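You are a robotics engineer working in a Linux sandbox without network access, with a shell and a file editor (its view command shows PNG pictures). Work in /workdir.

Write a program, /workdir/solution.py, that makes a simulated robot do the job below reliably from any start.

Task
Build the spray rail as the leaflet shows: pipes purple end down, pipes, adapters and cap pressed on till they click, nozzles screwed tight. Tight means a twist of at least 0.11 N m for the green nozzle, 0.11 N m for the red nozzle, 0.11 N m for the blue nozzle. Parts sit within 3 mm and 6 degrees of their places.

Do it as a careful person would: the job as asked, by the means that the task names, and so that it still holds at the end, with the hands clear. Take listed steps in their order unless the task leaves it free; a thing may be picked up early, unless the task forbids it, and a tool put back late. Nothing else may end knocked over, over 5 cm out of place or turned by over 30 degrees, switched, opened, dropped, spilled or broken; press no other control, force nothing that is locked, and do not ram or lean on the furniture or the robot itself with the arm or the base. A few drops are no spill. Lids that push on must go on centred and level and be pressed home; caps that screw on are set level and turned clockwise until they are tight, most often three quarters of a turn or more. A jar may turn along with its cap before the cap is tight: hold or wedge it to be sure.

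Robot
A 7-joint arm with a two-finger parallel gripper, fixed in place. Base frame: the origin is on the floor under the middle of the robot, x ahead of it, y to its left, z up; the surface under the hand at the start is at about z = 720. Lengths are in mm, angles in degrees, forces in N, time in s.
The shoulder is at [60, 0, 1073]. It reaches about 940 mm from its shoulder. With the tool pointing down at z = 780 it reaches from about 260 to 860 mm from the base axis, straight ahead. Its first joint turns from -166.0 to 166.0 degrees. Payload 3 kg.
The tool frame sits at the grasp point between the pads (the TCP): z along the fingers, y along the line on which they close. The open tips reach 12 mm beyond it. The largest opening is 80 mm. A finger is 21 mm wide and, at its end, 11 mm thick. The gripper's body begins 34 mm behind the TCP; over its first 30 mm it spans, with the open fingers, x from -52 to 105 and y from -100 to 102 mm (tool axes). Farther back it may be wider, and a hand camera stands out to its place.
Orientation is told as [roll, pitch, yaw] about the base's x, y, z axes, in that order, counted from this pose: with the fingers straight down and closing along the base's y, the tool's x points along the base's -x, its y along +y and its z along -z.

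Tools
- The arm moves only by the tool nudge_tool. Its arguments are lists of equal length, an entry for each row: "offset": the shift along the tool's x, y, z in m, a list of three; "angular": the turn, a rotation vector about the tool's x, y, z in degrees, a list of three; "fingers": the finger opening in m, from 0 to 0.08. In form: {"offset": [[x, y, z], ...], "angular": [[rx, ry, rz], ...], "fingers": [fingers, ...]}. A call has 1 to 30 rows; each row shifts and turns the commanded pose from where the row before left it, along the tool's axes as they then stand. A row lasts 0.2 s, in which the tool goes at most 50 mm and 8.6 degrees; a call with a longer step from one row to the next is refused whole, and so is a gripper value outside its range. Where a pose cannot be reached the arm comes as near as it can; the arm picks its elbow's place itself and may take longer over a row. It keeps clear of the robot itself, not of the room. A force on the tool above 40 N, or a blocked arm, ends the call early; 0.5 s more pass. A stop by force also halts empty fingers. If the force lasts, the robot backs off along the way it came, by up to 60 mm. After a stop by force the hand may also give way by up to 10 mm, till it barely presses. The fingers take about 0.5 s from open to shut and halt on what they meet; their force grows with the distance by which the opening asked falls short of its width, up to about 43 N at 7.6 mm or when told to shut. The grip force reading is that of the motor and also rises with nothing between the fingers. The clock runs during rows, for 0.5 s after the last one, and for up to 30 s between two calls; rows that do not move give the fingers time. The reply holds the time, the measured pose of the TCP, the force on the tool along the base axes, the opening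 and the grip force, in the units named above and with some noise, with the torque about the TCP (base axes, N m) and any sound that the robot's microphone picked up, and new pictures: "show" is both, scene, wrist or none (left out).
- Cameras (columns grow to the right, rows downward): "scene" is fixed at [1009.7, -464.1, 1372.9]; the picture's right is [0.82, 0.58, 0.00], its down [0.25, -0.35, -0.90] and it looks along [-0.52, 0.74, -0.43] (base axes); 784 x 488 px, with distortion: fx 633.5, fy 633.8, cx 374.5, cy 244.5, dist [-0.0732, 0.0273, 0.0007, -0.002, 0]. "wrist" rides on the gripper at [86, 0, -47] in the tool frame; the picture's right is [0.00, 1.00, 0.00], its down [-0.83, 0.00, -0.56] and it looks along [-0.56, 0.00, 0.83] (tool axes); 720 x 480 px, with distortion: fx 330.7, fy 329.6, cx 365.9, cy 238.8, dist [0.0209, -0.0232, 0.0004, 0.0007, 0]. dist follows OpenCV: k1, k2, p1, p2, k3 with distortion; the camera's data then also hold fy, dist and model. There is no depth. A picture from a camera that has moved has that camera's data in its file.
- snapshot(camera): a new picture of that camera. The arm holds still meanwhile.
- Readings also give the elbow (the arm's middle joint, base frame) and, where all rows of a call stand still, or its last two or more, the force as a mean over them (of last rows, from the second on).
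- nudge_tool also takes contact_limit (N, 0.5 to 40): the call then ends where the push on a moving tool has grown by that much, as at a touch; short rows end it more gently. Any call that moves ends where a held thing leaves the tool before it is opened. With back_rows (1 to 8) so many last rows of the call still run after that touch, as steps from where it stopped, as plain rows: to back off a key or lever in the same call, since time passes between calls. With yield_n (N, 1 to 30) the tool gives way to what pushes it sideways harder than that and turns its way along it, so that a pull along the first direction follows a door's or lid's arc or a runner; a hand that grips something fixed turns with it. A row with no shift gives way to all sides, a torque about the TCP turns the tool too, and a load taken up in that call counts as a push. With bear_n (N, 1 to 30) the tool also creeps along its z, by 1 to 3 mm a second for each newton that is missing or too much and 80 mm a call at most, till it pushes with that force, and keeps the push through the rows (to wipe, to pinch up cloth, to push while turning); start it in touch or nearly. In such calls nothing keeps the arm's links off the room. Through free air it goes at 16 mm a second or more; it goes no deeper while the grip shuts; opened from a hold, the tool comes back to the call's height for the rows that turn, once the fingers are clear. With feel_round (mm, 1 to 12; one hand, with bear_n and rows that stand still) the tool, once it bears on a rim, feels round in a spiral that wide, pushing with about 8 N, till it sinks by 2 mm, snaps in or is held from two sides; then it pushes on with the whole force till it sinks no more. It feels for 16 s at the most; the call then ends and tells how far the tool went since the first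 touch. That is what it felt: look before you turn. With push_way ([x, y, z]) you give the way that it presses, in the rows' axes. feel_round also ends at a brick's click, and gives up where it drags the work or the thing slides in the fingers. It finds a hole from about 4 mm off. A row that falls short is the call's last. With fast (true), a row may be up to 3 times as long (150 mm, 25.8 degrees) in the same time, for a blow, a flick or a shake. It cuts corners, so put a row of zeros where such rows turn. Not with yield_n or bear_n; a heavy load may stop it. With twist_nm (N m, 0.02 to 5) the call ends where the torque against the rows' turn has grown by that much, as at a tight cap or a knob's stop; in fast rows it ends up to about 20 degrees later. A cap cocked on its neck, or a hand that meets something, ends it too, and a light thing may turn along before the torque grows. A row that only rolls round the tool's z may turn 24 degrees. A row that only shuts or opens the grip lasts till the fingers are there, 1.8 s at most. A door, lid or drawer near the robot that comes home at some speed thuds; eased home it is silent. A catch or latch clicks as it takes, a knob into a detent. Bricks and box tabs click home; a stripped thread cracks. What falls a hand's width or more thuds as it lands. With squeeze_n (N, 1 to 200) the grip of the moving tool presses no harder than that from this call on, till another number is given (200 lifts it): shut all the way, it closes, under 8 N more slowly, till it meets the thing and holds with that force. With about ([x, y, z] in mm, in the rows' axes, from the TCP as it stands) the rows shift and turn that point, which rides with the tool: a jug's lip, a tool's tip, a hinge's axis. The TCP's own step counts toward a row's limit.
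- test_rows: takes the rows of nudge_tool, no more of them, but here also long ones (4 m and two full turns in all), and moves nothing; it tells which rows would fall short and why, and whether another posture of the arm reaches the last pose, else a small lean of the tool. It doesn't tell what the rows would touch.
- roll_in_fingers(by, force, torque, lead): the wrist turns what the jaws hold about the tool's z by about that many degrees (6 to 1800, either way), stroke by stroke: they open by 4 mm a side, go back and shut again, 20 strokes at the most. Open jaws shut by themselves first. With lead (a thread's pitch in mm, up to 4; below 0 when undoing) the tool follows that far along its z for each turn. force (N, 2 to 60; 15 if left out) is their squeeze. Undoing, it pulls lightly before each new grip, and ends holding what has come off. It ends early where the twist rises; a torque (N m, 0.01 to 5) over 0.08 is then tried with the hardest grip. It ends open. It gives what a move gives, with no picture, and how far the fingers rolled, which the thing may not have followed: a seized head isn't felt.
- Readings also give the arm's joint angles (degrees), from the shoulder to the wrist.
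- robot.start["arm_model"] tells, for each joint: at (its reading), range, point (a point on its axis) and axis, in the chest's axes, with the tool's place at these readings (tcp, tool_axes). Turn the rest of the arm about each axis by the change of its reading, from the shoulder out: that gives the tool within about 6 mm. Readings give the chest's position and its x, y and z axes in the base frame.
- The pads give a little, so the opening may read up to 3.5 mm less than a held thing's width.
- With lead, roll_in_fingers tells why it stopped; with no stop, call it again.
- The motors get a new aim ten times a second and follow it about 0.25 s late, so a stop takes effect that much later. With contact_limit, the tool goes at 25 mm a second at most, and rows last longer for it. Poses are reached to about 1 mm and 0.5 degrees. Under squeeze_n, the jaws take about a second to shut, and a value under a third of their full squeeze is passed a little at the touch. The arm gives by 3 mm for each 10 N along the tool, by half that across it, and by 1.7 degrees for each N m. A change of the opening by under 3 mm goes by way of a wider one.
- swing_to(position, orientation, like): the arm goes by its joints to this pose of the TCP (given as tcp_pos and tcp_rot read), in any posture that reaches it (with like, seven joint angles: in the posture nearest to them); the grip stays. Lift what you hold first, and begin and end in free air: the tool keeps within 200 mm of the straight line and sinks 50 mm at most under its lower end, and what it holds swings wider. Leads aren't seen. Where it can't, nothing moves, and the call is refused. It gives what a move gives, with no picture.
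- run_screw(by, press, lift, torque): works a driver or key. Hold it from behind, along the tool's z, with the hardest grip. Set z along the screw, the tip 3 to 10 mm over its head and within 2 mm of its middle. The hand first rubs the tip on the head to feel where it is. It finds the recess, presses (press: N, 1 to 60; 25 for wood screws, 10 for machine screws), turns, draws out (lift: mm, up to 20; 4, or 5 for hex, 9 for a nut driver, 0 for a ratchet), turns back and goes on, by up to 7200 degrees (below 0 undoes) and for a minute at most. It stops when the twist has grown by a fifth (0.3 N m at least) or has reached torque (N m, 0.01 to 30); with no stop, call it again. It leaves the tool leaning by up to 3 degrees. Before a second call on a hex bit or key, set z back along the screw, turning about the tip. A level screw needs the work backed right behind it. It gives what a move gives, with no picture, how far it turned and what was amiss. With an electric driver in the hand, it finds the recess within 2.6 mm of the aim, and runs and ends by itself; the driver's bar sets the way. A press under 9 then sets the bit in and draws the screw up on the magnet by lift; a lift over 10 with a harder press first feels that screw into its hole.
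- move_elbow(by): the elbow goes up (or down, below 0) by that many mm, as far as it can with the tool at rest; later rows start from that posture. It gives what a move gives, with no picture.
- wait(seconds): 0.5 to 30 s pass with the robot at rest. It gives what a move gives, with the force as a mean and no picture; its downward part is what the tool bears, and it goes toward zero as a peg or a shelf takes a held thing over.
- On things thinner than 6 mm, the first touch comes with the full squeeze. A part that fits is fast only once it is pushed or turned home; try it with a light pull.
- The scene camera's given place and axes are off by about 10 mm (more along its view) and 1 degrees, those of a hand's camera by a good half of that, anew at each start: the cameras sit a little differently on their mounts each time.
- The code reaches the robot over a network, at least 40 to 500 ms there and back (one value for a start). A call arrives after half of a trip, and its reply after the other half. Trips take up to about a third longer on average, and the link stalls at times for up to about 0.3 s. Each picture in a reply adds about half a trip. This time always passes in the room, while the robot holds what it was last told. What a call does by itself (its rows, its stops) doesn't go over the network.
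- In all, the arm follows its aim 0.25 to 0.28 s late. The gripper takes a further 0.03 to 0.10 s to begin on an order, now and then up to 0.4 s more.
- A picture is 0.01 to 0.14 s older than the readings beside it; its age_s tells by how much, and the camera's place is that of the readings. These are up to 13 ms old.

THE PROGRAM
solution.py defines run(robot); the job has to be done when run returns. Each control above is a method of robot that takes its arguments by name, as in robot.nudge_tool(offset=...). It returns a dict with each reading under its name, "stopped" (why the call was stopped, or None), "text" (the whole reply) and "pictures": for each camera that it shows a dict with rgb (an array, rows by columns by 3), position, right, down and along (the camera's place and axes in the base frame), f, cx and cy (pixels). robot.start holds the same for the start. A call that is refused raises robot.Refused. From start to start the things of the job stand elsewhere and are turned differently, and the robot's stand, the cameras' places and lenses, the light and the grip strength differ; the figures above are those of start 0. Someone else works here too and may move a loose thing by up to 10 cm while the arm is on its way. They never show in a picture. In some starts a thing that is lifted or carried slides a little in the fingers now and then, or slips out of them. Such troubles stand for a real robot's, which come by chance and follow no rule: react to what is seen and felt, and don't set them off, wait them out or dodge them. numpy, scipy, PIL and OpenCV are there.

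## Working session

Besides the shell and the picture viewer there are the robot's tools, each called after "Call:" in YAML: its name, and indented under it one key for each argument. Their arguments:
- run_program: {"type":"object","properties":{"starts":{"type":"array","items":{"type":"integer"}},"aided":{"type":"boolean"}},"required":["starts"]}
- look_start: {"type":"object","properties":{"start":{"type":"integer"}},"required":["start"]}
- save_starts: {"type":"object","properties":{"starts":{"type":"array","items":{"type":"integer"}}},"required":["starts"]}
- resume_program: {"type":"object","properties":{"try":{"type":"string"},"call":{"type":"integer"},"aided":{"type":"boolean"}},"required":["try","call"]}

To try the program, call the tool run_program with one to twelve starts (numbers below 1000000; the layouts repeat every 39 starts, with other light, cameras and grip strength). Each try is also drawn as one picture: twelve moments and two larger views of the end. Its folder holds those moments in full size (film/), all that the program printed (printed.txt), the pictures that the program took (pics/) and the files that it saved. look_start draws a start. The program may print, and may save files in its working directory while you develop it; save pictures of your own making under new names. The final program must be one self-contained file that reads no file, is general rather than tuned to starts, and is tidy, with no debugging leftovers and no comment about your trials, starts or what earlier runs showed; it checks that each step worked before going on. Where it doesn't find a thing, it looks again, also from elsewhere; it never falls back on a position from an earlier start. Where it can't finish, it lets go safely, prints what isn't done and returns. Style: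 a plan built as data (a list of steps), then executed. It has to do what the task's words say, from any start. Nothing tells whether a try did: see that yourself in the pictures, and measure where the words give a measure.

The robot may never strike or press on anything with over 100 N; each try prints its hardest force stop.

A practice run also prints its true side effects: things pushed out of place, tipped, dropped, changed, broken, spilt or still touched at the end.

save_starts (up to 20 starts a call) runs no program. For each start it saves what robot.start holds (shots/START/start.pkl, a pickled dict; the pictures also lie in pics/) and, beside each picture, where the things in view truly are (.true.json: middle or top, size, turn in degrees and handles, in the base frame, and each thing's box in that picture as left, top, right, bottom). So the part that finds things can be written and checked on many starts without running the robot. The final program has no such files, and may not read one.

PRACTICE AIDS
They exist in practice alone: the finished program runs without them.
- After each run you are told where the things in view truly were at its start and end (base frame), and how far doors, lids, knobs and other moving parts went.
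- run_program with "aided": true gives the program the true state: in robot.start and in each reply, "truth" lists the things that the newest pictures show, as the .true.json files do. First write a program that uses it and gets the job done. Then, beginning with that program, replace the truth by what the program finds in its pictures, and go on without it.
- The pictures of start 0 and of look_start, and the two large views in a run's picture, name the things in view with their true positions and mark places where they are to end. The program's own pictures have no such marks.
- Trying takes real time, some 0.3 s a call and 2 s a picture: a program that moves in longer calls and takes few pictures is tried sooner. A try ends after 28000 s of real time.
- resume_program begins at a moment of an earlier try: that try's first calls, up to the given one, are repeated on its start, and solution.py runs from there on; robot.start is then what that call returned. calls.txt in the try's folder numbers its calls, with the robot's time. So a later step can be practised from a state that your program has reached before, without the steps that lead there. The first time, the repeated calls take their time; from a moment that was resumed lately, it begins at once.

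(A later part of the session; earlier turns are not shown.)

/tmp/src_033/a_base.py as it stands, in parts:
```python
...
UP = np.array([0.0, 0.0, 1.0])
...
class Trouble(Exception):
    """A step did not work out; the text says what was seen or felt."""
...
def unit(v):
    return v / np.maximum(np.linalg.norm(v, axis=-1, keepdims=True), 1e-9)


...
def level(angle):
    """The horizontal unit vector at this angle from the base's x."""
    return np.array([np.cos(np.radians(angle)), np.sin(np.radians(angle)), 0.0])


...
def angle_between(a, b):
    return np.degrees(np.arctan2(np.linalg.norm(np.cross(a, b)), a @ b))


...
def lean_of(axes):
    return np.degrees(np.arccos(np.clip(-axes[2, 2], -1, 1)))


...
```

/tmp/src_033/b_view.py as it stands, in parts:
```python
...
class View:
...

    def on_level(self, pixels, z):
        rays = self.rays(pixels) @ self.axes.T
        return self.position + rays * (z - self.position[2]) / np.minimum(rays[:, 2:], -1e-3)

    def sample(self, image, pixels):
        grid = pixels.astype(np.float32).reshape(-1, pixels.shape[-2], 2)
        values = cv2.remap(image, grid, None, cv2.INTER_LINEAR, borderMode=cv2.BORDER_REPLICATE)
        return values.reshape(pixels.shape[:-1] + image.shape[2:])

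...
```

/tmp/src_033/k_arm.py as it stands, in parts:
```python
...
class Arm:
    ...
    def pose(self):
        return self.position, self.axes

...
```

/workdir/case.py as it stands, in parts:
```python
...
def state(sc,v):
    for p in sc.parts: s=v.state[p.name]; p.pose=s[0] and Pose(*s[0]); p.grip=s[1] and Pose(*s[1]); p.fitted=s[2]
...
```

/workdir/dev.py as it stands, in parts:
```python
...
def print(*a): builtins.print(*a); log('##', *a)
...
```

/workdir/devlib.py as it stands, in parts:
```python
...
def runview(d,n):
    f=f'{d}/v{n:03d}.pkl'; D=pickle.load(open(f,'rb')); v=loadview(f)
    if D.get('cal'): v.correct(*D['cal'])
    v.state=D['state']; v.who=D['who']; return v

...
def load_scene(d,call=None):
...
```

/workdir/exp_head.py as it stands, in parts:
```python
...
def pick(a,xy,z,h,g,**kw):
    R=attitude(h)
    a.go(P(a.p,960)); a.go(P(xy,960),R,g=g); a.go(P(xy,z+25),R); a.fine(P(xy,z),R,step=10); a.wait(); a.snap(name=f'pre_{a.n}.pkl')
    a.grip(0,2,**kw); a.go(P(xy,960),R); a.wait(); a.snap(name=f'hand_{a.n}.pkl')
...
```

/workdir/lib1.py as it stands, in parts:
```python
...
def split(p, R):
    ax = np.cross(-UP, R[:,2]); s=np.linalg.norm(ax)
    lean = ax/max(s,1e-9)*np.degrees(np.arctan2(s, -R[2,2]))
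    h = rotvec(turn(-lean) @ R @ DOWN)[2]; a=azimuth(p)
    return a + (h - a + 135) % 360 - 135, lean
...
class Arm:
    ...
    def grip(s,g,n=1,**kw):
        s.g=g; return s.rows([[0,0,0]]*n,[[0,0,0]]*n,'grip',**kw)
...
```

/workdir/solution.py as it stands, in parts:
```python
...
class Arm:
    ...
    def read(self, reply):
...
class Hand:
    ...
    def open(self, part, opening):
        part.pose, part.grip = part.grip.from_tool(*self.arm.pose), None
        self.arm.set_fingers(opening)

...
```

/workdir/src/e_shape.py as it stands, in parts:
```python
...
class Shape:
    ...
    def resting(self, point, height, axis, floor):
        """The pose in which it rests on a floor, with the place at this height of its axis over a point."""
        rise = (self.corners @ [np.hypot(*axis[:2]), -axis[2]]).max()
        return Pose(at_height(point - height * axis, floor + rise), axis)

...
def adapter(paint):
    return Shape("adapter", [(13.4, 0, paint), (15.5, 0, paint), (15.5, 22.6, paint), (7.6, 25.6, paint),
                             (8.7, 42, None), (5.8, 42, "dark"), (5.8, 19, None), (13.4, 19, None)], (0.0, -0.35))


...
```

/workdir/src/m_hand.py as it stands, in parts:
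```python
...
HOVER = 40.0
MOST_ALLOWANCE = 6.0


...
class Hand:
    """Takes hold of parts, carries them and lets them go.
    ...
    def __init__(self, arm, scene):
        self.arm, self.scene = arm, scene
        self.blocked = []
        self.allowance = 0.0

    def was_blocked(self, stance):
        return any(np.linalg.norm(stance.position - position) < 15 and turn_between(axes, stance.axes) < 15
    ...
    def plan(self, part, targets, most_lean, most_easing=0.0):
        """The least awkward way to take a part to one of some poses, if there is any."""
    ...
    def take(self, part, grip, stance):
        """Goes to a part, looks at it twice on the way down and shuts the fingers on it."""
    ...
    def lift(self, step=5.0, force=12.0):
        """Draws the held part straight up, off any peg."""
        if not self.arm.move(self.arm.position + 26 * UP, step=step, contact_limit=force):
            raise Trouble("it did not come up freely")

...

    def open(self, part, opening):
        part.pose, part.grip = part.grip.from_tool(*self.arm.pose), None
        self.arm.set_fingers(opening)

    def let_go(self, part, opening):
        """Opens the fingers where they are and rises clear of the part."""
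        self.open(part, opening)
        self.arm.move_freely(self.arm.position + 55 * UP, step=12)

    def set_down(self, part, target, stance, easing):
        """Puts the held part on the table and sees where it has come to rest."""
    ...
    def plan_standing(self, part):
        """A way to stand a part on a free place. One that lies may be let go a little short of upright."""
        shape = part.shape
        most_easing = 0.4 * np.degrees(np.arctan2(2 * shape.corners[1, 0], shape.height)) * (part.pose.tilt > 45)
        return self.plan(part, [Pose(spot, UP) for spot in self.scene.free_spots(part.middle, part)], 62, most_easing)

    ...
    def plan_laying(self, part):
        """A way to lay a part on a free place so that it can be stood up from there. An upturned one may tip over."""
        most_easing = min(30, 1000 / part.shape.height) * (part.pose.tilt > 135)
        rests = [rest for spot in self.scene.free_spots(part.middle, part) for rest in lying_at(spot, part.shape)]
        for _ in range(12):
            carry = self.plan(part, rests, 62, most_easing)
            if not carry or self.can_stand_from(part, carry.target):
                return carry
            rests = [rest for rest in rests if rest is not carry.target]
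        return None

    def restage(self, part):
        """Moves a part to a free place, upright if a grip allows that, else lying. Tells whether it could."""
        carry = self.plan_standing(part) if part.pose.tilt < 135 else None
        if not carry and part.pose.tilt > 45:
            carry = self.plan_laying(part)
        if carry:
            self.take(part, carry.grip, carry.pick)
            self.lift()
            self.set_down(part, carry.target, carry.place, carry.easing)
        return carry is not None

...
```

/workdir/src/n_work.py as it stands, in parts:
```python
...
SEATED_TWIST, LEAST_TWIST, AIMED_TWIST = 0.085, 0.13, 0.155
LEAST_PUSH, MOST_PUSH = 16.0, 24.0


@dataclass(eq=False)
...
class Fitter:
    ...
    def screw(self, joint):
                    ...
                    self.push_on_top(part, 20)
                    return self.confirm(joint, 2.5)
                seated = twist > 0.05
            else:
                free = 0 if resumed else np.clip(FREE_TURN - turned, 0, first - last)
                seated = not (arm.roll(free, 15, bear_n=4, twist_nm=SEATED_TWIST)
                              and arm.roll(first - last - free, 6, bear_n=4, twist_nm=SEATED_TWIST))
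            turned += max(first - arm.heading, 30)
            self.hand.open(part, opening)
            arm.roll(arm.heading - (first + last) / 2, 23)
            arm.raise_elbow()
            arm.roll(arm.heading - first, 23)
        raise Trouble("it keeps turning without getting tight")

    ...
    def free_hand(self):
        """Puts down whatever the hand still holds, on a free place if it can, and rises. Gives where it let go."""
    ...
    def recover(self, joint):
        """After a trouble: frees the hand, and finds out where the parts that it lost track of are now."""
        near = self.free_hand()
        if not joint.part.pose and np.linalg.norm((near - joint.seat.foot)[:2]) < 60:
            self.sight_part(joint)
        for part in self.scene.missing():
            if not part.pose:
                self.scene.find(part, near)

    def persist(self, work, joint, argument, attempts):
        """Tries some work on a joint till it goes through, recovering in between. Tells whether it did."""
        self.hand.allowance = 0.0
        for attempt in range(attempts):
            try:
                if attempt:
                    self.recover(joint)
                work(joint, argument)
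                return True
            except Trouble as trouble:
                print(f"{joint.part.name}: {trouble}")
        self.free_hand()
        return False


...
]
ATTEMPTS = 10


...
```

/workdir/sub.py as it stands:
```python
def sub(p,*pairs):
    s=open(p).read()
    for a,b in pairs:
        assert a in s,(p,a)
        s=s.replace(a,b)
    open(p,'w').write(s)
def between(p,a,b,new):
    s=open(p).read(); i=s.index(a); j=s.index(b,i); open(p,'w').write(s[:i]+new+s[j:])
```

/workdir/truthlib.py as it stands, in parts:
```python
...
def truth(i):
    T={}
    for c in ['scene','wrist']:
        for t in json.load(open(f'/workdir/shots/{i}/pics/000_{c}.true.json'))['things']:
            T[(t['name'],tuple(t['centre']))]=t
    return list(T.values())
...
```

Call:
run_program:
  starts: [63,64,65,66,67,78]
  aided: true

```text
start 63: the program ran to its end; ended at 2149 s after 1268 calls; force stops 0; side effects: none; picture: runs/035_start63/film.png
truly, at the start (base frame, mm): yellow screen middle [464.0, 216.0, 733.0], turned 81.0 degrees; yellow screen middle [594.0, 254.0, 733.0], turned 2.0 degrees; yellow screen middle [583.0, 387.0, 733.0], turned 42.0 degrees; long riser middle [282.0, 656.0, 792.0], turned -40.0 degrees; short riser middle [149.0, 662.0, 757.0], turned 107.0 degrees; medium riser middle [166.0, 427.0, 770.0], turned 104.0 degrees; stub pipe middle [273.0, 395.0, 746.0], turned -129.0 degrees; black adapter middle [307.0, 470.0, 741.0], turned 155.0 degrees; purple adapter middle [280.0, 323.0, 741.0], turned 179.0 degrees; grey adapter middle [477.0, 519.0, 741.0], turned 134.0 degrees; green nozzle middle [477.0, 277.0, 731.0], turned -117.0 degrees; red nozzle middle [396.0, 209.0, 731.0], turned -131.0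 degrees; blue nozzle middle [193.0, 355.0, 731.0], turned 94.0 degrees; flush cap middle [712.0, 326.0, 733.0], turned 67.0 degrees; screen board middle [594.0, 177.0, 729.0], turned -45.0 degrees
truly, at the end (base frame, mm): long riser middle [354.0, 516.0, 841.0], turned -85.0 degrees; short riser middle [417.0, 453.0, 816.0], turned 77.0 degrees; medium riser middle [481.0, 389.0, 828.0], turned 74.0 degrees; stub pipe middle [544.0, 325.0, 804.0], turned 19.0 degrees; black adapter middle [354.0, 516.0, 906.0], turned -151.0 degrees; purple adapter middle [417.0, 453.0, 856.0], turned -180.0 degrees; grey adapter middle [481.0, 389.0, 881.0], turned -146.0 degrees; green nozzle middle [354.0, 516.0, 928.0], turned -98.0 degrees; red nozzle middle [417.0, 452.0, 878.0], turned 56.0 degrees; blue nozzle middle [481.0, 389.0, 903.0], turned 44.0 degrees; flush cap middle [544.0, 325.0, 824.0], turned 108.0 degrees; screen board middle [594.0, 177.0, 729.0], turned -45.0 degrees; spray rail leaflet middle [616.0, 638.0, 853.0], turned -56.0 degrees
truly, parts that move: brown mailer left inner wall turns from 90 (shut) to 0 (open) degrees: 0 at the start, 0 to 0 on the way, 0 at the end; brown mailer left wall top turns from 90 (shut) to 0 (open) degrees: 0 at the start, 0 to 0 on the way, 0 at the end
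long riser: the arm was stopped on its way (the held thing left the tool)
stub pipe: the arm was stopped on its way (the held thing left the tool)
stub pipe: the arm was stopped on its way (stopped in row 7: the held thing left the tool; the commanded pose is now the measured one)
third screen: the arm was stopped on its way (the held thing left the tool)
red nozzle: the arm was stopped on its way (the held thing left the tool)
flush cap: the arm was stopped on its way (the held thing left the tool)
The spray rail is built.

start 64: the program ran to its end; ended at 1509 s after 873 calls; force stops 0; side effects: none; picture: runs/035_start64/film.png
truly, at the start (base frame, mm): yellow screen middle [491.0, 86.0, 733.0], turned 169.0 degrees; yellow screen middle [411.0, -1.0, 733.0], turned 108.0 degrees; yellow screen middle [498.0, -14.0, 733.0], turned -140.0 degrees; long riser middle [771.0, 425.0, 792.0], turned -102.0 degrees; short riser middle [456.0, 532.0, 757.0], turned 64.0 degrees; medium riser middle [508.0, 379.0, 770.0], turned -91.0 degrees; stub pipe middle [561.0, 100.0, 746.0], turned 64.0 degrees; black adapter middle [548.0, 231.0, 741.0], turned -115.0 degrees; purple adapter middle [574.0, 301.0, 741.0], turned 138.0 degrees; grey adapter middle [446.0, 159.0, 741.0], turned 29.0 degrees; green nozzle middle [466.0, 242.0, 731.0], turned 12.0 degrees; red nozzle middle [732.0, 209.0, 731.0], turned 162.0 degrees; blue nozzle middle [421.0, 307.0, 731.0], turned 17.0 degrees; flush cap middle [498.0, 295.0, 733.0], turned -94.0 degrees
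truly, at the end (base frame, mm): long riser middle [665.0, 315.0, 841.0], turned -63.0 degrees; short riser middle [665.0, 225.0, 816.0], turned 34.0 degrees; medium riser middle [665.0, 135.0, 828.0], turned -121.0 degrees; stub pipe middle [665.0, 45.0, 804.0], turned 85.0 degrees; black adapter middle [665.0, 315.0, 906.0], turned -95.0 degrees; purple adapter middle [665.0, 225.0, 856.0], turned 167.0 degrees; grey adapter middle [665.0, 135.0, 881.0], turned 13.0 degrees; green nozzle middle [665.0, 315.0, 928.0], turned -35.0 degrees; red nozzle middle [665.0, 225.0, 878.0], turned -163.0 degrees; blue nozzle middle [665.0, 135.0, 903.0], turned -43.0 degrees; flush cap middle [665.0, 45.0, 824.0], turned -171.0 degrees; spray rail leaflet middle [876.0, 109.0, 853.0], turned -90.0 degrees; screen board middle [595.0, -95.0, 729.0], turned -90.0 degrees
truly, parts that move: brown mailer left inner wall turns from 90 (shut) to 0 (open) degrees: 0 at the start, 0 to 0 on the way, 0 at the end
flush cap: the arm was stopped on its way (the held thing left the tool)
The spray rail is built.

start 65: the program ran to its end; ended at 11434 s after 4943 calls; force stops 0; side effects: none; picture: runs/035_start65/film.png
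truly, at the start (base frame, mm): yellow screen middle [479.0, 564.0, 733.0], turned 9.0 degrees; yellow screen middle [687.0, 202.0, 733.0], turned 127.0 degrees; yellow screen middle [366.0, 499.0, 733.0], turned 147.0 degrees; long riser middle [328.0, 717.0, 792.0], turned -48.0 degrees; short riser middle [83.0, 651.0, 757.0], turned -159.0 degrees; medium riser middle [223.0, 762.0, 770.0], turned -162.0 degrees; stub pipe middle [182.0, 712.0, 746.0], turned 58.0 degrees; black adapter middle [299.0, 454.0, 741.0], turned 167.0 degrees; purple adapter middle [357.0, 294.0, 741.0], turned 102.0 degrees; grey adapter middle [287.0, 547.0, 741.0], turned 7.0 degrees; green nozzle middle [644.0, 397.0, 731.0], turned -10.0 degrees; red nozzle middle [739.0, 369.0, 731.0], turned -126.0 degrees; blue nozzle middle [204.0, 474.0, 731.0], turned -120.0 degrees; flush cap middle [381.0, 379.0, 733.0], turned -36.0 degrees; screen board middle [594.0, 247.0, 729.0], turned -45.0 degrees; spray rail leaflet middle [613.0, 678.0, 853.0], turned -44.0 degrees
truly, at the end (base frame, mm): yellow screen middle [462.0, 278.0, 733.0], turned 39.0 degrees; yellow screen middle [687.0, 202.0, 733.0], turned 127.0 degrees; yellow screen middle [631.0, 2.0, 727.0], turned 75.0 degrees; long riser middle [354.0, 587.0, 841.0], turned -49.0 degrees; short riser middle [417.0, 523.0, 816.0], turned 166.0 degrees; medium riser middle [481.0, 460.0, 828.0], turned 167.0 degrees; stub pipe middle [544.0, 396.0, 804.0], turned -62.0 degrees; black adapter middle [354.0, 587.0, 906.0], turned 173.0 degrees; purple adapter middle [417.0, 523.0, 856.0], turned 122.0 degrees; grey adapter middle [31.0, 604.0, 736.0], turned -39.0 degrees; green nozzle middle [644.0, 397.0, 731.0], turned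 -10.0 degrees; red nozzle middle [739.0, 369.0, 731.0], turned -126.0 degrees; blue nozzle middle [204.0, 474.0, 731.0], turned -120.0 degrees; flush cap middle [381.0, 379.0, 733.0], turned -36.0 degrees; spray rail leaflet middle [613.0, 678.0, 853.0], turned -44.0 degrees; peg board middle [257.0, 653.0, 733.0], turned -48.0 degrees
truly, parts that move: brown mailer left inner wall turns from 90 (shut) to 0 (open) degrees: 0 at the start, 0 to 0 on the way, 0 at the end; brown mailer left wall top turns from 90 (shut) to 0 (open) degrees: 0 at the start, 0 to 0 on the way, 0 at the end
second screen: the arm was stopped on its way (the held thing left the tool)
short riser: the arm was stopped on its way (the held thing left the tool)
long riser: the arm was stopped on its way (the held thing left the tool)
black adapter: something has been moved
grey adapter: the arm was stopped on its way (the held thing left the tool)
grey adapter: it cannot be taken in a grip that suits its place
grey adapter: it cannot be taken in a grip that suits its place
grey adapter: it cannot be taken in a grip that suits its place
grey adapter: it cannot be taken in a grip that suits its place
grey adapter: it cannot be taken in a grip that suits its place
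grey adapter: it cannot be taken in a grip that suits its place
grey adapter: it cannot be taken in a grip that suits its place
grey adapter: it cannot be taken in a grip that suits its place
grey adapter: it cannot be taken in a grip that suits its place
Stopped: the grey adapter could not be fitted
Not done: grey adapter, first screen, second screen, third screen, red nozzle, blue nozzle, green nozzle, flush cap

start 66: the program ran to its end; ended at 1860 s after 701 calls; force stops 0; side effects: none; picture: runs/035_start66/film.png
truly, at the start (base frame, mm): yellow screen middle [406.0, 465.0, 733.0], turned -121.0 degrees; yellow screen middle [413.0, 326.0, 733.0], turned 69.0 degrees; yellow screen middle [527.0, 341.0, 733.0], turned 128.0 degrees; long riser middle [266.0, 697.0, 792.0], turned -45.0 degrees; short riser middle [337.0, 500.0, 757.0], turned 23.0 degrees; medium riser middle [127.0, 707.0, 770.0], turned 45.0 degrees; stub pipe middle [302.0, 460.0, 746.0], turned 104.0 degrees; black adapter middle [462.0, 288.0, 741.0], turned 35.0 degrees; purple adapter middle [341.0, 260.0, 741.0], turned -63.0 degrees; grey adapter middle [322.0, 372.0, 741.0], turned -32.0 degrees; green nozzle middle [460.0, 388.0, 731.0], turned -70.0 degrees; red nozzle middle [557.0, 313.0, 731.0], turned 153.0 degrees; blue nozzle middle [233.0, 510.0, 731.0], turned 9.0 degrees; flush cap middle [513.0, 151.0, 733.0], turned 141.0 degrees; peg board middle [198.0, 629.0, 733.0], turned -45.0 degrees
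truly, at the end (base frame, mm): yellow screen middle [644.0, 121.0, 733.0], turned -109.0 degrees; yellow screen middle [413.0, 326.0, 733.0], turned 69.0 degrees; long riser middle [353.0, 587.0, 841.0], turned -55.0 degrees; short riser middle [417.0, 523.0, 816.0], turned 26.0 degrees; medium riser middle [22.0, 830.0, 733.0], turned -64.0 degrees; stub pipe middle [544.0, 396.0, 804.0], turned 94.0 degrees; black adapter middle [462.0, 288.0, 741.0], turned 35.0 degrees; purple adapter middle [341.0, 260.0, 741.0], turned -63.0 degrees; grey adapter middle [322.0, 372.0, 741.0], turned -32.0 degrees; green nozzle middle [460.0, 388.0, 731.0], turned -70.0 degrees; red nozzle middle [557.0, 313.0, 731.0], turned 153.0 degrees; blue nozzle middle [233.0, 510.0, 731.0], turned 9.0 degrees; flush cap middle [513.0, 151.0, 733.0], turned 141.0 degrees; spray rail leaflet middle [593.0, 665.0, 853.0], turned -46.0 degrees; peg board middle [198.0, 629.0, 733.0], turned -45.0 degrees; screen board middle [594.0, 248.0, 729.0], turned -45.0 degrees
truly, parts that move: brown mailer left inner wall turns from 90 (shut) to 0 (open) degrees: 0 at the start, 0 to 0 on the way, 0 at the end
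third screen: the arm was stopped on its way (the held thing left the tool)
medium riser: the arm was stopped on its way (the held thing left the tool)
medium riser: the hand has no room for it
medium riser: the hand has no room for it
medium riser: the hand has no room for it
medium riser: the hand has no room for it
medium riser: the hand has no room for it
medium riser: the hand has no room for it
medium riser: the hand has no room for it
medium riser: the hand has no room for it
medium riser: the hand has no room for it
Stopped: the medium riser could not be fitted
Not done: medium riser, purple adapter, black adapter, grey adapter, first screen, second screen, third screen, red nozzle, blue nozzle, green nozzle, flush cap

start 67: the program ran to its end; ended at 2464 s after 1292 calls; force stops 0; side effects: none; picture: runs/035_start67/film.png
truly, at the start (base frame, mm): yellow screen middle [576.0, 304.0, 733.0], turned -91.0 degrees; yellow screen middle [527.0, 129.0, 727.0], turned 77.0 degrees; yellow screen middle [590.0, 476.0, 733.0], turned 180.0 degrees; long riser middle [308.0, 745.0, 792.0], turned -75.0 degrees; short riser middle [160.0, 555.0, 757.0], turned 71.0 degrees; medium riser middle [255.0, 514.0, 770.0], turned -154.0 degrees; stub pipe middle [120.0, 483.0, 746.0], turned 10.0 degrees; black adapter middle [462.0, 596.0, 741.0], turned 139.0 degrees; purple adapter middle [500.0, 347.0, 741.0], turned -81.0 degrees; grey adapter middle [317.0, 401.0, 741.0], turned -110.0 degrees; green nozzle middle [373.0, 310.0, 731.0], turned -34.0 degrees; red nozzle middle [659.0, 315.0, 731.0], turned -24.0 degrees; blue nozzle middle [158.0, 440.0, 731.0], turned 177.0 degrees; flush cap middle [372.0, 451.0, 733.0], turned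 -41.0 degrees; peg board middle [215.0, 721.0, 733.0], turned -75.0 degrees
truly, at the end (base frame, mm): long riser middle [353.0, 587.0, 841.0], turned -46.0 degrees; short riser middle [417.0, 523.0, 816.0], turned 51.0 degrees; medium riser middle [481.0, 460.0, 828.0], turned -114.0 degrees; stub pipe middle [544.0, 396.0, 804.0], turned 85.0 degrees; black adapter middle [353.0, 587.0, 906.0], turned 26.0 degrees; purple adapter middle [417.0, 523.0, 856.0], turned -37.0 degrees; grey adapter middle [481.0, 460.0, 881.0], turned 157.0 degrees; green nozzle middle [353.0, 587.0, 928.0], turned -45.0 degrees; red nozzle middle [417.0, 523.0, 878.0], turned -54.0 degrees; blue nozzle middle [481.0, 460.0, 903.0], turned 122.0 degrees; flush cap middle [544.0, 396.0, 824.0], turned 19.0 degrees; spray rail leaflet middle [645.0, 662.0, 853.0], turned -58.0 degrees; screen board middle [495.0, 198.0, 729.0], turned -23.0 degrees
truly, parts that move: brown mailer left inner wall turns from 90 (shut) to 0 (open) degrees: 0 at the start, 0 to 0 on the way, 0 at the end
stub pipe: the arm was stopped on its way (the held thing left the tool)
medium riser: the arm was stopped on its way (the held thing left the tool)
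grey adapter: the arm was stopped on its way (the held thing left the tool)
blue nozzle: the arm was stopped on its way (the held thing left the tool)
blue nozzle: something has been moved
The spray rail is built.

start 78: the program ran to its end; ended at 5032 s after 1907 calls; force stops 0; side effects: none; picture: runs/035_start78/film.png
truly, at the start (base frame, mm): yellow screen middle [656.0, 458.0, 733.0], turned -30.0 degrees; yellow screen middle [364.0, 451.0, 733.0], turned 51.0 degrees; yellow screen middle [741.0, 476.0, 733.0], turned -130.0 degrees; long riser middle [339.0, 847.0, 792.0], turned -50.0 degrees; short riser middle [97.0, 757.0, 757.0], turned 99.0 degrees; medium riser middle [426.0, 673.0, 770.0], turned -76.0 degrees; stub pipe middle [328.0, 366.0, 746.0], turned -171.0 degrees; black adapter middle [515.0, 609.0, 741.0], turned -25.0 degrees; purple adapter middle [415.0, 420.0, 741.0], turned 105.0 degrees; grey adapter middle [307.0, 537.0, 741.0], turned 112.0 degrees; green nozzle middle [656.0, 259.0, 731.0], turned 88.0 degrees; red nozzle middle [444.0, 292.0, 731.0], turned 46.0 degrees; blue nozzle middle [358.0, 566.0, 731.0], turned 107.0 degrees; flush cap middle [479.0, 389.0, 733.0], turned -48.0 degrees; screen board middle [594.0, 318.0, 729.0], turned -45.0 degrees
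truly, at the end (base frame, mm): yellow screen middle [656.0, 458.0, 733.0], turned -30.0 degrees; yellow screen middle [364.0, 451.0, 733.0], turned 51.0 degrees; yellow screen middle [741.0, 476.0, 733.0], turned -130.0 degrees; long riser middle [353.0, 658.0, 841.0], turned 170.0 degrees; short riser middle [417.0, 594.0, 816.0], turned 68.0 degrees; medium riser middle [425.0, 663.0, 757.0], turned -87.0 degrees; stub pipe middle [544.0, 467.0, 804.0], turned 43.0 degrees; black adapter middle [154.0, 545.0, 741.0], turned 64.0 degrees; purple adapter middle [415.0, 420.0, 741.0], turned 105.0 degrees; grey adapter middle [307.0, 537.0, 741.0], turned 112.0 degrees; green nozzle middle [656.0, 259.0, 731.0], turned 88.0 degrees; red nozzle middle [444.0, 292.0, 731.0], turned 46.0 degrees; blue nozzle middle [358.0, 566.0, 731.0], turned 107.0 degrees; flush cap middle [479.0, 389.0, 733.0], turned -48.0 degrees; screen board middle [594.0, 318.0, 729.0], turned -45.0 degrees; spray rail leaflet middle [615.0, 742.0, 853.0], turned -40.0 degrees
truly, parts that move: brown mailer left inner wall turns from 90 (shut) to 0 (open) degrees: 0 at the start, 0 to 0 on the way, 0 at the end; brown mailer left wall top turns from 90 (shut) to 0 (open) degrees: 0 at the start, 0 to 0 on the way, 0 at the end
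medium riser: the arm was stopped on its way (the held thing left the tool)
medium riser: the hand has no room for it
medium riser: the hand has no room for it
medium riser: the hand has no room for it
medium riser: the hand has no room for it
black adapter: the arm was stopped on its way (the held thing left the tool)
stub pipe: the arm was stopped on its way (the held thing left the tool)
medium riser: it is nowhere in view
medium riser: the hand has no room for it
medium riser: the hand has no room for it
medium riser: the hand has no room for it
medium riser: the hand has no room for it
medium riser: the hand has no room for it
medium riser: the hand has no room for it
medium riser: the hand has no room for it
medium riser: the hand has no room for it
medium riser: the hand has no room for it
Stopped: the medium riser could not be fitted
Not done: medium riser, purple adapter, black adapter, grey adapter, first screen, second screen, third screen, red nozzle, blue nozzle, green nozzle, flush cap
```

```bash
cd /workdir; cat src/*.py > solution.py; for r in 63 64 65 66 67 78; do echo $r $(grep -o "PLAN.* cpu [0-9.]*" runs/035_start$r/log.txt | awk '{s+=$NF}END{print "plan",s}') $(grep -o "SEARCH cpu [0-9.]*" runs/035_start$r/log.txt | awk '{s+=$NF}END{print "search",s,NR}') $(grep -o "real .*" runs/035_start$r/log.txt | sed -n '1p;$p') $(stat -c %y runs/035_start$r/log.txt | cut -c12-19); done; ./sl 035_start65 150 | grep -A16 "DROPPED grey"; ./sl 035_start66 150 | grep -A9 "DROPPED medium"; ./sl 035_start78 150 | grep -A9 "DROPPED medium"
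```

```text
63 plan 260.5 search 200 14 real 00:30:42 real 01:09:58 01:11:15
64 plan 63.7 search 187 5 real 00:34:13 real 00:50:12 00:58:59
65 plan 2626.9 search 5366 104 real 00:36:15 real 00:41:45 04:34:02
66 plan 156.2 search 476 23 real 00:39:16 real 00:41:09 01:09:57
67 plan 269 search 400 16 real 00:33:36 real 01:17:45 01:18:28
78 plan 172.4 search 1924 74 real 01:04:04 real 01:14:21 02:01:11
## DROPPED grey adapter [450.6, 478.7, 929.1] [10. -8.]
## grey adapter: the arm was stopped on its way (the held thing left the tool)
   ABOVE grey adapter None ada 0.03 TRUE [314.0, 497.0, 741.0] tilt 180 err [167.0, -36.9, 139.8]
   SEARCH cpu 71 missing ['grey adapter']
   SEARCH cpu 5 missing []
     > grey adapter 0.33 [314.0, 498.3, 741.0] tilt 180 light -0.69
   PLAN grey adapter cpu 0.0 None
   PLAN grey adapter cpu 96.0 cost 105.8 grip [9.5, -0.0, -2.7] slant 130 easing 12 pick h170 lean 50 open 49 place h225 lean 28 open 49
   PLAN grey adapter cpu 15.5 cost 110.8 grip [-12.3, 0.0, 18.7] slant 60 easing 15 pick h48 lean 31 open 49 place h50 lean 45 open 49
   GRIP grey adapter [10.2, 0.0, -2.9] [-76.4, 0.0, 64.5] TRUE [314.0, 497.0, 741.0] tilt 180 err [-0.1, 1.4, 0.0]
   HELD grey adapter [9.6, 0.0, -3.5] [-76.4, -0.0, 64.5] ada 0.25 ada 0.24 ada 0.18 ada 0.31 TRUE [24.0, 604.0, 773.0] tilt 102 err [0.0, -0.5, 1.6]
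   SEARCH cpu 65 missing []
     > grey adapter 0.34 [27.1, 599.0, 735.2] tilt 109 light -0.74
   PLAN grey adapter cpu 0.5 None
   PLAN grey adapter cpu 2.6 None
   PLAN grey adapter cpu 18.9 cost 13.9 grip [13.0, -0.0, 4.8] slant 100 easing 0 pick h219 lean 9 open 49 place h45 lean 10 open 49
   PLAN grey adapter cpu 32.0 cost 95.2 grip [-12.3, 0.0, 18.7] slant 60 easing 15 pick h225 lean 30 open 49 place h50 lean 45 open 49
## DROPPED medium riser [373.6, 575.3, 1024.7] [-113.    6.]
## medium riser: the arm was stopped on its way (the held thing left the tool)
   SEARCH cpu 7 missing ['medium riser']
   SEARCH cpu 21 missing ['medium riser']
   SEARCH cpu 25 missing []
     > medium riser 0.28 [22.4, 830.9, 733.4] tilt 90 light -0.46
   PLAN medium riser cpu 0.5 None
   PLAN medium riser cpu 2.7 None
   PLAN medium riser cpu 7.0 None
   SEARCH cpu 9 missing ['medium riser']
## DROPPED medium riser [343.4, 647.9, 981.0] [-135.  -14.]
## medium riser: the arm was stopped on its way (the held thing left the tool)
   SEARCH cpu 11 missing ['medium riser']
   SEARCH cpu 27 missing []
     > medium riser 0.23 [430.4, 662.1, 733.4] tilt 90 light -0.59
   PLAN medium riser cpu 2.6 None
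   PLAN medium riser cpu 7.7 None
   SEARCH cpu 17 missing ['medium riser']
   SEARCH cpu 31 missing ['medium riser']
   SEARCH cpu 36 missing ['medium riser']
```

```bash
cd /workdir; ./sl 035_start65 190 | grep -A60 "DROPPED grey" | grep "GRIP\|HELD\|  > " | sed -n 4,16p
```

```text
     > grey adapter 0.34 [27.1, 599.0, 735.2] tilt 109 light -0.74
   GRIP grey adapter [13.2, 0.0, 3.9] [-98.5, 0.0, 17.3] TRUE [27.0, 599.0, 736.0] tilt 110 err [0.3, -0.2, -0.8]
   HELD grey adapter [11.5, 0.0, 4.2] [-98.5, -0.0, 17.3] ada 0.24 ada 0.28 ada 0.28 ada 0.29 TRUE [24.0, 604.0, 779.0] tilt 90 err [0.4, 0.8, -0.6]
     > grey adapter 0.35 [26.2, 609.7, 735.2] tilt 109 light -0.82
   GRIP grey adapter [12.9, 0.0, 4.7] [-98.4, 0.0, 17.7] TRUE [26.0, 609.0, 736.0] tilt 110 err [0.7, -0.1, -0.8]
   HELD grey adapter [12.8, 0.0, 3.6] [-98.4, 0.0, 17.7] ada 0.26 ada 0.22 ada 0.30 ada 0.26 TRUE [22.0, 604.0, 778.0] tilt 90 err [0.9, -0.1, 0.7]
     > grey adapter 0.33 [31.1, 608.0, 735.2] tilt 109 light -0.78
   GRIP grey adapter [13.1, 0.0, 5.0] [-98.5, -0.0, 17.2] TRUE [31.0, 607.0, 736.0] tilt 110 err [1.8, -0.5, -0.9]
   HELD grey adapter [13.2, -0.0, 5.5] [-98.5, -0.0, 17.2] ada 0.27 ada 0.27 ada 0.34 ada 0.30 TRUE [24.0, 603.0, 777.0] tilt 89 err [-0.4, 0.2, 0.0]
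     > grey adapter 0.33 [28.4, 610.9, 735.2] tilt 109 light -0.74
   GRIP grey adapter [12.3, -0.0, 5.0] [-98.4, 0.0, 17.7] TRUE [29.0, 610.0, 736.0] tilt 110 err [-0.7, 0.8, -0.8]
   HELD grey adapter [12.3, -0.0, 4.7] [-98.4, 0.0, 17.7] ada 0.29 ada 0.28 ada 0.30 ada 0.32 TRUE [23.0, 604.0, 778.0] tilt 89 err [-0.2, 0.1, 0.0]
     > grey adapter 0.34 [28.4, 609.5, 735.2] tilt 109 light -0.79
```

```bash
cd /workdir; cat > t.py <<'E'
from sub import *
sub('src/e_shape.py',('(5.8, 19, None), (13.4, 19, None)], (0.0, -0.35))','(5.8, 19, None), (13.4, 19, None)], (-0.35,))'))
sub('src/m_hand.py',('''        shape = part.shape
        most_easing = 0.4 * np.degrees(np.arctan2(2 * shape.corners[1, 0], shape.height)) * (part.pose.tilt > 45)
''','''        shape, tilt = part.shape, part.pose.tilt
        toppling = np.degrees(np.arctan2(2 * shape.corners[1, 0], shape.height))
        most_easing = 0.4 * toppling * (tilt > 45) + 0.55 * max(tilt - 90, 0)
'''),('for _ in range(12):\n            carry = self.plan(part, rests','for _ in range(8):\n            carry = self.plan(part, rests'),
('''        self.allowance = 0.0

''','''        self.begin_step()

    def begin_step(self):
        self.allowance, self.restagings = 0.0, 0

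'''),
('''        carry = self.plan_standing(part) if part.pose.tilt < 135 else None
''','''        if self.restagings == MOST_RESTAGINGS:
            raise Trouble("moving things about does not help")
        carry = self.plan_standing(part) if part.pose.tilt < 135 else None
'''),('''        if carry:
            self.take(part, carry.grip, carry.pick)
            self.lift()
            self.set_down(''','''        if carry:
            self.restagings += 1
            self.take(part, carry.grip, carry.pick)
            self.lift()
            self.set_down('''),
('MOST_ALLOWANCE = 6.0\n','MOST_ALLOWANCE, MOST_RESTAGINGS = 6.0, 8\n'))
between('src/n_work.py','        self.hand.allowance = 0.0','        self.free_hand()\n        return False','''        self.hand.begin_step()
        troubles = []
        while len(troubles) < attempts and all(troubles.count(text) < MOST_REPEATS for text in troubles):
            try:
                if troubles:
                    self.recover(joint)
                work(joint, argument)
                return True
            except Trouble as trouble:
                print(f"{joint.part.name}: {trouble}")
                troubles.append(str(trouble))
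''')
sub('src/n_work.py',('LEAST_PUSH, MOST_PUSH = 16.0, 24.0\n','LEAST_PUSH, MOST_PUSH = 16.0, 24.0\nATTEMPTS, MOST_REPEATS = 10, 5\n'),('ATTEMPTS = 10\n',''))
E
python t.py; cat > t.py <<'E'
from case import *
sc,parts=load_scene('035_start65',0); d='/workdir/runs/035_start65'
v=runview(d,150); state(sc,v); p=parts['grey adapter']; p.grip=None; h=Hand(sc.arm,sc)
for q in sc.parts: q.grip=None
for a in [int(x) for x in sys.argv[1:]]:
    p.pose=p.shape.resting(np.array([27,599,0.]),21,unit(level(a)-.35*UP),720); t=time.time(); c=h.plan_standing(p)
    print(a,c and (round(c.cost),c.grip.foot,round(angle_between(c.grip.axis,-UP)),round(c.easing),round(lean_of(c.pick.axes)),round(lean_of(c.place.axes))),'%.0fs'%(time.time()-t),flush=True)
E
timeout 100 python t.py 0 45 90 135 & timeout 100 python t.py 180 225 270 315; wait
```

```text
180 (159, array([16.65, -0.  , 21.16]), 60, 25, 50, 35) 15s
225 None 4s
0 (148, array([16.65, -0.  , 21.16]), 60, 25, 49, 35) 20s
270 None 2s
315 None 3s
45 (143, array([16.65, -0.  , 21.16]), 60, 25, 49, 35) 19s
90 None 7s
135 None 4s
```

```bash
cd /workdir; cat src/*.py > solution.py; python - <<'E'
import ast,re,collections
s=open('solution.py').read(); t=ast.parse(s)
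words=collections.Counter(re.findall(r'[A-Za-z_]\w*',s))
defs=[n.name for n in ast.walk(t) if isinstance(n,(ast.FunctionDef,ast.ClassDef))]
defs+=[x.id for n in t.body if isinstance(n,ast.Assign) for tg in n.targets for x in ast.walk(tg) if isinstance(x,ast.Name)]
defs+=[n.attr for n in ast.walk(t) if isinstance(n,ast.Attribute) and isinstance(n.ctx,ast.Store)]
print('unused',[d for d in set(defs) if words[d]<2 and not d.startswith('__')])
import builtins,symtable
top=set(dir(builtins))|{x.get_name() for x in symtable.symtable(s,'s','exec').get_symbols() if x.is_assigned() or x.is_imported() or x.is_namespace()}
def walk(tb):
    for x in tb.get_symbols():
        if x.is_global() and x.get_name() not in top: print('undefined',tb.get_name(),x.get_name())
        if tb.get_type()=='function' and x.is_local() and not x.is_referenced() and x.get_name() not in('_','.0','self') and not any(x.get_name() in c.get_identifiers() for c in tb.get_children()): print('unused local',tb.get_name(),x.get_name())
    for c in tb.get_children(): walk(c)
walk(symtable.symtable(s,'s','exec'))
print(len(s.split('\n')),max(map(len,s.split('\n'))), re.findall(r'open\(.*|truth.*',s))
E
timeout 100 python dry.py 032_start47 2>&1 | tail -3 | cut -c1-200
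```

```text
unused ['on_level', 'run']
unused local block_points spacing
unused local find_rail wood
unused local __init__ number
unused local __init__ normals
unused local __init__ sight
unused local edge_match strengths
unused local colour_match colours
unused local colour_match glare
unused local colour_match light
unused local sightings axis
unused local freedoms lever
unused local socket_places views
undefined top self
unused local floors_near point
undefined top self
unused local guesses taken
unused local guesses best
unused local room points
unused local stances lift
unused local stances most_lean
unused local stances points
unused local turning_range obstacles
unused local turning_range opening
unused local roll shift
unused local part_obstacles without
unused local survey_views rail
unused local survey_views shift
unused local lying_at spot
unused local lying_at shape
unused local plan most_lean
unused local plan most_easing
unused local plan grip_cost
2065 120 ['open(self, part, opening):', 'open(part, opening)', 'open(part, opening)']
032_start47 46s [moved stub pipe]; |; long riser lean 15 reach 8; first screen lean 15 reach 35
```

```bash
cd /workdir; python - <<'E'
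from sub import *
between('src/b_view.py','    def on_level','    def sample','')
sub('src/m_hand.py',('def open(self','def release(self'),('self.open(part','self.release(part'))
sub('src/n_work.py',('self.hand.open(part','self.hand.release(part'))
E
cat src/*.py > solution.py; grep -n "open(" solution.py; python -c "import solution"; cp solution.py /tmp/final_a.py
```

```text
(no output)
```

Call:
run_program:
  starts: [29,30,31,32,33]

```text
start 29: the program ran to its end; ended at 1147 s after 777 calls; force stops 0; side effects: none; picture: runs/036_start29/film.png
truly, at the start (base frame, mm): yellow screen middle [332.0, 339.0, 733.0], turned 61.0 degrees; yellow screen middle [283.0, 342.0, 733.0], turned 64.0 degrees; yellow screen middle [317.0, 436.0, 733.0], turned -144.0 degrees; long riser middle [253.0, 796.0, 792.0], turned -58.0 degrees; short riser middle [250.0, 483.0, 757.0], turned -142.0 degrees; medium riser middle [90.0, 564.0, 770.0], turned -23.0 degrees; stub pipe middle [374.0, 632.0, 746.0], turned 175.0 degrees; black adapter middle [127.0, 433.0, 741.0], turned 117.0 degrees; purple adapter middle [212.0, 346.0, 741.0], turned 132.0 degrees; grey adapter middle [386.0, 273.0, 741.0], turned 86.0 degrees; green nozzle middle [144.0, 494.0, 731.0], turned -111.0 degrees; red nozzle middle [622.0, 374.0, 731.0], turned 41.0 degrees; blue nozzle middle [476.0, 487.0, 731.0], turned 88.0 degrees; flush cap middle [415.0, 546.0, 733.0], turned -176.0 degrees; screen board middle [523.0, 247.0, 729.0], turned -45.0 degrees; spray rail leaflet middle [518.0, 689.0, 853.0], turned -46.0 degrees
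truly, at the end (base frame, mm): long riser middle [283.0, 587.0, 841.0], turned -27.0 degrees; short riser middle [346.0, 523.0, 816.0], turned -142.0 degrees; medium riser middle [410.0, 460.0, 828.0], turned -53.0 degrees; stub pipe middle [474.0, 396.0, 804.0], turned -144.0 degrees; black adapter middle [283.0, 587.0, 906.0], turned 92.0 degrees; purple adapter middle [346.0, 523.0, 856.0], turned 120.0 degrees; grey adapter middle [410.0, 460.0, 881.0], turned 98.0 degrees; green nozzle middle [283.0, 587.0, 928.0], turned -159.0 degrees; red nozzle middle [346.0, 523.0, 878.0], turned 62.0 degrees; blue nozzle middle [410.0, 460.0, 903.0], turned 104.0 degrees; flush cap middle [474.0, 396.0, 824.0], turned -117.0 degrees; screen board middle [523.0, 247.0, 729.0], turned -45.0 degrees; spray rail leaflet middle [518.0, 689.0, 853.0], turned -46.0 degrees
truly, parts that move: brown mailer left inner wall turns from 90 (shut) to 0 (open) degrees: 0 at the start, 0 to 0 on the way, 0 at the end
The spray rail is built.

start 30: the program ran to its end; ended at 1514 s after 888 calls; force stops 0; side effects: none; picture: runs/036_start30/film.png
truly, at the start (base frame, mm): yellow screen middle [443.0, 344.0, 733.0], turned 100.0 degrees; yellow screen middle [350.0, 274.0, 733.0], turned 103.0 degrees; yellow screen middle [461.0, 555.0, 733.0], turned 19.0 degrees; long riser middle [287.0, 685.0, 792.0], turned -38.0 degrees; short riser middle [97.0, 602.0, 757.0], turned 82.0 degrees; medium riser middle [259.0, 474.0, 770.0], turned -125.0 degrees; stub pipe middle [165.0, 435.0, 746.0], turned -66.0 degrees; black adapter middle [428.0, 283.0, 741.0], turned 42.0 degrees; purple adapter middle [351.0, 406.0, 741.0], turned -80.0 degrees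; grey adapter middle [470.0, 233.0, 741.0], turned -147.0 degrees; green nozzle middle [416.0, 613.0, 731.0], turned 106.0 degrees; red nozzle middle [433.0, 151.0, 731.0], turned -14.0 degrees; blue nozzle middle [522.0, 340.0, 731.0], turned 160.0 degrees; flush cap middle [227.0, 414.0, 733.0], turned 28.0 degrees; screen board middle [629.0, 212.0, 729.0], turned -45.0 degrees
truly, at the end (base frame, mm): long riser middle [389.0, 552.0, 841.0], turned -58.0 degrees; short riser middle [453.0, 488.0, 816.0], turned 53.0 degrees; medium riser middle [516.0, 424.0, 828.0], turned -165.0 degrees; stub pipe middle [580.0, 361.0, 804.0], turned -85.0 degrees; black adapter middle [389.0, 552.0, 906.0], turned 47.0 degrees; purple adapter middle [453.0, 488.0, 856.0], turned -75.0 degrees; grey adapter middle [516.0, 424.0, 881.0], turned -153.0 degrees; green nozzle middle [389.0, 552.0, 928.0], turned -155.0 degrees; red nozzle middle [452.0, 488.0, 878.0], turned -12.0 degrees; blue nozzle middle [516.0, 424.0, 903.0], turned -20.0 degrees; flush cap middle [580.0, 361.0, 824.0], turned 30.0 degrees; spray rail leaflet middle [708.0, 576.0, 853.0], turned -32.0 degrees; screen board middle [629.0, 212.0, 729.0], turned -45.0 degrees
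truly, parts that move: brown mailer left inner wall turns from 90 (shut) to 0 (open) degrees: 0 at the start, 0 to 0 on the way, 0 at the end; brown mailer left wall top turns from 90 (shut) to 0 (open) degrees: 0 at the start, 0 to 0 on the way, 0 at the end
stub pipe: something has been moved
flush cap: it does not sit properly in the fingers
flush cap: it does not sit properly in the fingers
flush cap: it does not sit properly in the fingers
flush cap: it does not sit properly in the fingers
flush cap: it does not sit properly in the fingers
The spray rail is built.

start 31: the program ran to its end; ended at 1105 s after 780 calls; force stops 0; side effects: none; picture: runs/036_start31/film.png
truly, at the start (base frame, mm): yellow screen middle [274.0, 486.0, 733.0], turned -59.0 degrees; yellow screen middle [329.0, 628.0, 733.0], turned 148.0 degrees; yellow screen middle [380.0, 359.0, 733.0], turned 166.0 degrees; long riser middle [99.0, 772.0, 792.0], turned -41.0 degrees; short riser middle [80.0, 621.0, 757.0], turned 69.0 degrees; medium riser middle [135.0, 835.0, 770.0], turned 53.0 degrees; stub pipe middle [235.0, 509.0, 746.0], turned 105.0 degrees; black adapter middle [321.0, 349.0, 741.0], turned 69.0 degrees; purple adapter middle [132.0, 529.0, 741.0], turned 21.0 degrees; grey adapter middle [146.0, 633.0, 741.0], turned -149.0 degrees; green nozzle middle [107.0, 461.0, 731.0], turned -136.0 degrees; red nozzle middle [430.0, 370.0, 731.0], turned 45.0 degrees; blue nozzle middle [230.0, 419.0, 731.0], turned -87.0 degrees; flush cap middle [236.0, 320.0, 733.0], turned -123.0 degrees; peg board middle [36.0, 700.0, 733.0], turned -41.0 degrees
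truly, at the end (base frame, mm): long riser middle [212.0, 658.0, 841.0], turned -52.0 degrees; short riser middle [276.0, 594.0, 816.0], turned 59.0 degrees; medium riser middle [339.0, 530.0, 828.0], turned -98.0 degrees; stub pipe middle [403.0, 467.0, 804.0], turned 145.0 degrees; black adapter middle [212.0, 658.0, 906.0], turned 109.0 degrees; purple adapter middle [276.0, 594.0, 856.0], turned -12.0 degrees; grey adapter middle [339.0, 530.0, 881.0], turned -99.0 degrees; green nozzle middle [212.0, 658.0, 928.0], turned -179.0 degrees; red nozzle middle [276.0, 594.0, 878.0], turned -27.0 degrees; blue nozzle middle [339.0, 530.0, 903.0], turned -124.0 degrees; flush cap middle [403.0, 467.0, 824.0], turned -123.0 degrees; spray rail leaflet middle [530.0, 653.0, 853.0], turned -48.0 degrees; screen board middle [453.0, 318.0, 729.0], turned -45.0 degrees
The spray rail is built.

start 32: the program ran to its end; ended at 1260 s after 724 calls; force stops 0; side effects: none; picture: runs/036_start32/film.png
truly, at the start (base frame, mm): yellow screen middle [489.0, 383.0, 733.0], turned 49.0 degrees; yellow screen middle [529.0, 551.0, 733.0], turned 23.0 degrees; yellow screen middle [501.0, 247.0, 733.0], turned -155.0 degrees; long riser middle [266.0, 697.0, 792.0], turned -45.0 degrees; short riser middle [190.0, 539.0, 757.0], turned 63.0 degrees; medium riser middle [175.0, 720.0, 770.0], turned 140.0 degrees; stub pipe middle [97.0, 613.0, 746.0], turned 125.0 degrees; black adapter middle [290.0, 461.0, 741.0], turned 130.0 degrees; purple adapter middle [361.0, 346.0, 741.0], turned -110.0 degrees; grey adapter middle [153.0, 493.0, 741.0], turned -113.0 degrees; green nozzle middle [711.0, 243.0, 731.0], turned -92.0 degrees; red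 nozzle middle [688.0, 352.0, 731.0], turned 36.0 degrees; blue nozzle middle [541.0, 280.0, 731.0], turned -179.0 degrees; flush cap middle [437.0, 250.0, 733.0], turned -161.0 degrees; peg board middle [198.0, 629.0, 733.0], turned -45.0 degrees
truly, at the end (base frame, mm): long riser middle [354.0, 587.0, 841.0], turned -55.0 degrees; short riser middle [417.0, 523.0, 816.0], turned 42.0 degrees; medium riser middle [481.0, 460.0, 828.0], turned 100.0 degrees; stub pipe middle [544.0, 396.0, 804.0], turned 65.0 degrees; black adapter middle [354.0, 587.0, 906.0], turned 117.0 degrees; purple adapter middle [417.0, 523.0, 856.0], turned -99.0 degrees; grey adapter middle [481.0, 460.0, 881.0], turned -147.0 degrees; green nozzle middle [354.0, 587.0, 928.0], turned -91.0 degrees; red nozzle middle [417.0, 523.0, 878.0], turned 50.0 degrees; blue nozzle middle [481.0, 460.0, 903.0], turned 132.0 degrees; flush cap middle [544.0, 396.0, 824.0], turned -131.0 degrees; screen board middle [594.0, 247.0, 729.0], turned -45.0 degrees; spray rail leaflet middle [616.0, 673.0, 853.0], turned -38.0 degrees
truly, parts that move: brown mailer left inner wall turns from 90 (shut) to 0 (open) degrees: 0 at the start, 0 to 0 on the way, 0 at the end
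The spray rail is built.

start 33: the program ran to its end; ended at 1134 s after 698 calls; force stops 0; side effects: none; picture: runs/036_start33/film.png
truly, at the start (base frame, mm): yellow screen middle [490.0, 247.0, 733.0], turned 132.0 degrees; yellow screen middle [503.0, 508.0, 733.0], turned -178.0 degrees; yellow screen middle [398.0, 384.0, 733.0], turned -45.0 degrees; long riser middle [279.0, 668.0, 792.0], turned -53.0 degrees; short riser middle [400.0, 271.0, 757.0], turned 18.0 degrees; medium riser middle [275.0, 410.0, 770.0], turned 66.0 degrees; stub pipe middle [246.0, 470.0, 746.0], turned 2.0 degrees; black adapter middle [277.0, 535.0, 741.0], turned 77.0 degrees; purple adapter middle [362.0, 455.0, 741.0], turned -25.0 degrees; grey adapter middle [134.0, 727.0, 741.0], turned 178.0 degrees; green nozzle middle [455.0, 176.0, 731.0], turned 67.0 degrees; red nozzle middle [566.0, 459.0, 731.0], turned 116.0 degrees; blue nozzle middle [691.0, 383.0, 731.0], turned 43.0 degrees; flush cap middle [449.0, 358.0, 733.0], turned 178.0 degrees; screen board middle [594.0, 247.0, 729.0], turned -45.0 degrees
truly, at the end (base frame, mm): long riser middle [354.0, 587.0, 841.0], turned -64.0 degrees; short riser middle [417.0, 523.0, 816.0], turned 38.0 degrees; medium riser middle [481.0, 460.0, 828.0], turned 46.0 degrees; stub pipe middle [544.0, 396.0, 804.0], turned -8.0 degrees; black adapter middle [354.0, 587.0, 906.0], turned 122.0 degrees; purple adapter middle [417.0, 523.0, 856.0], turned 27.0 degrees; grey adapter middle [481.0, 460.0, 881.0], turned 132.0 degrees; green nozzle middle [354.0, 587.0, 928.0], turned 75.0 degrees; red nozzle middle [417.0, 523.0, 878.0], turned 143.0 degrees; blue nozzle middle [481.0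, 460.0, 903.0], turned 44.0 degrees; flush cap middle [544.0, 396.0, 824.0], turned -133.0 degrees; screen board middle [594.0, 247.0, 729.0], turned -45.0 degrees; spray rail leaflet middle [585.0, 719.0, 853.0], turned -36.0 degrees
truly, parts that move: brown mailer left inner wall turns from 90 (shut) to 0 (open) degrees: 0 at the start, 0 to 0 on the way, 0 at the end
The spray rail is built.
```

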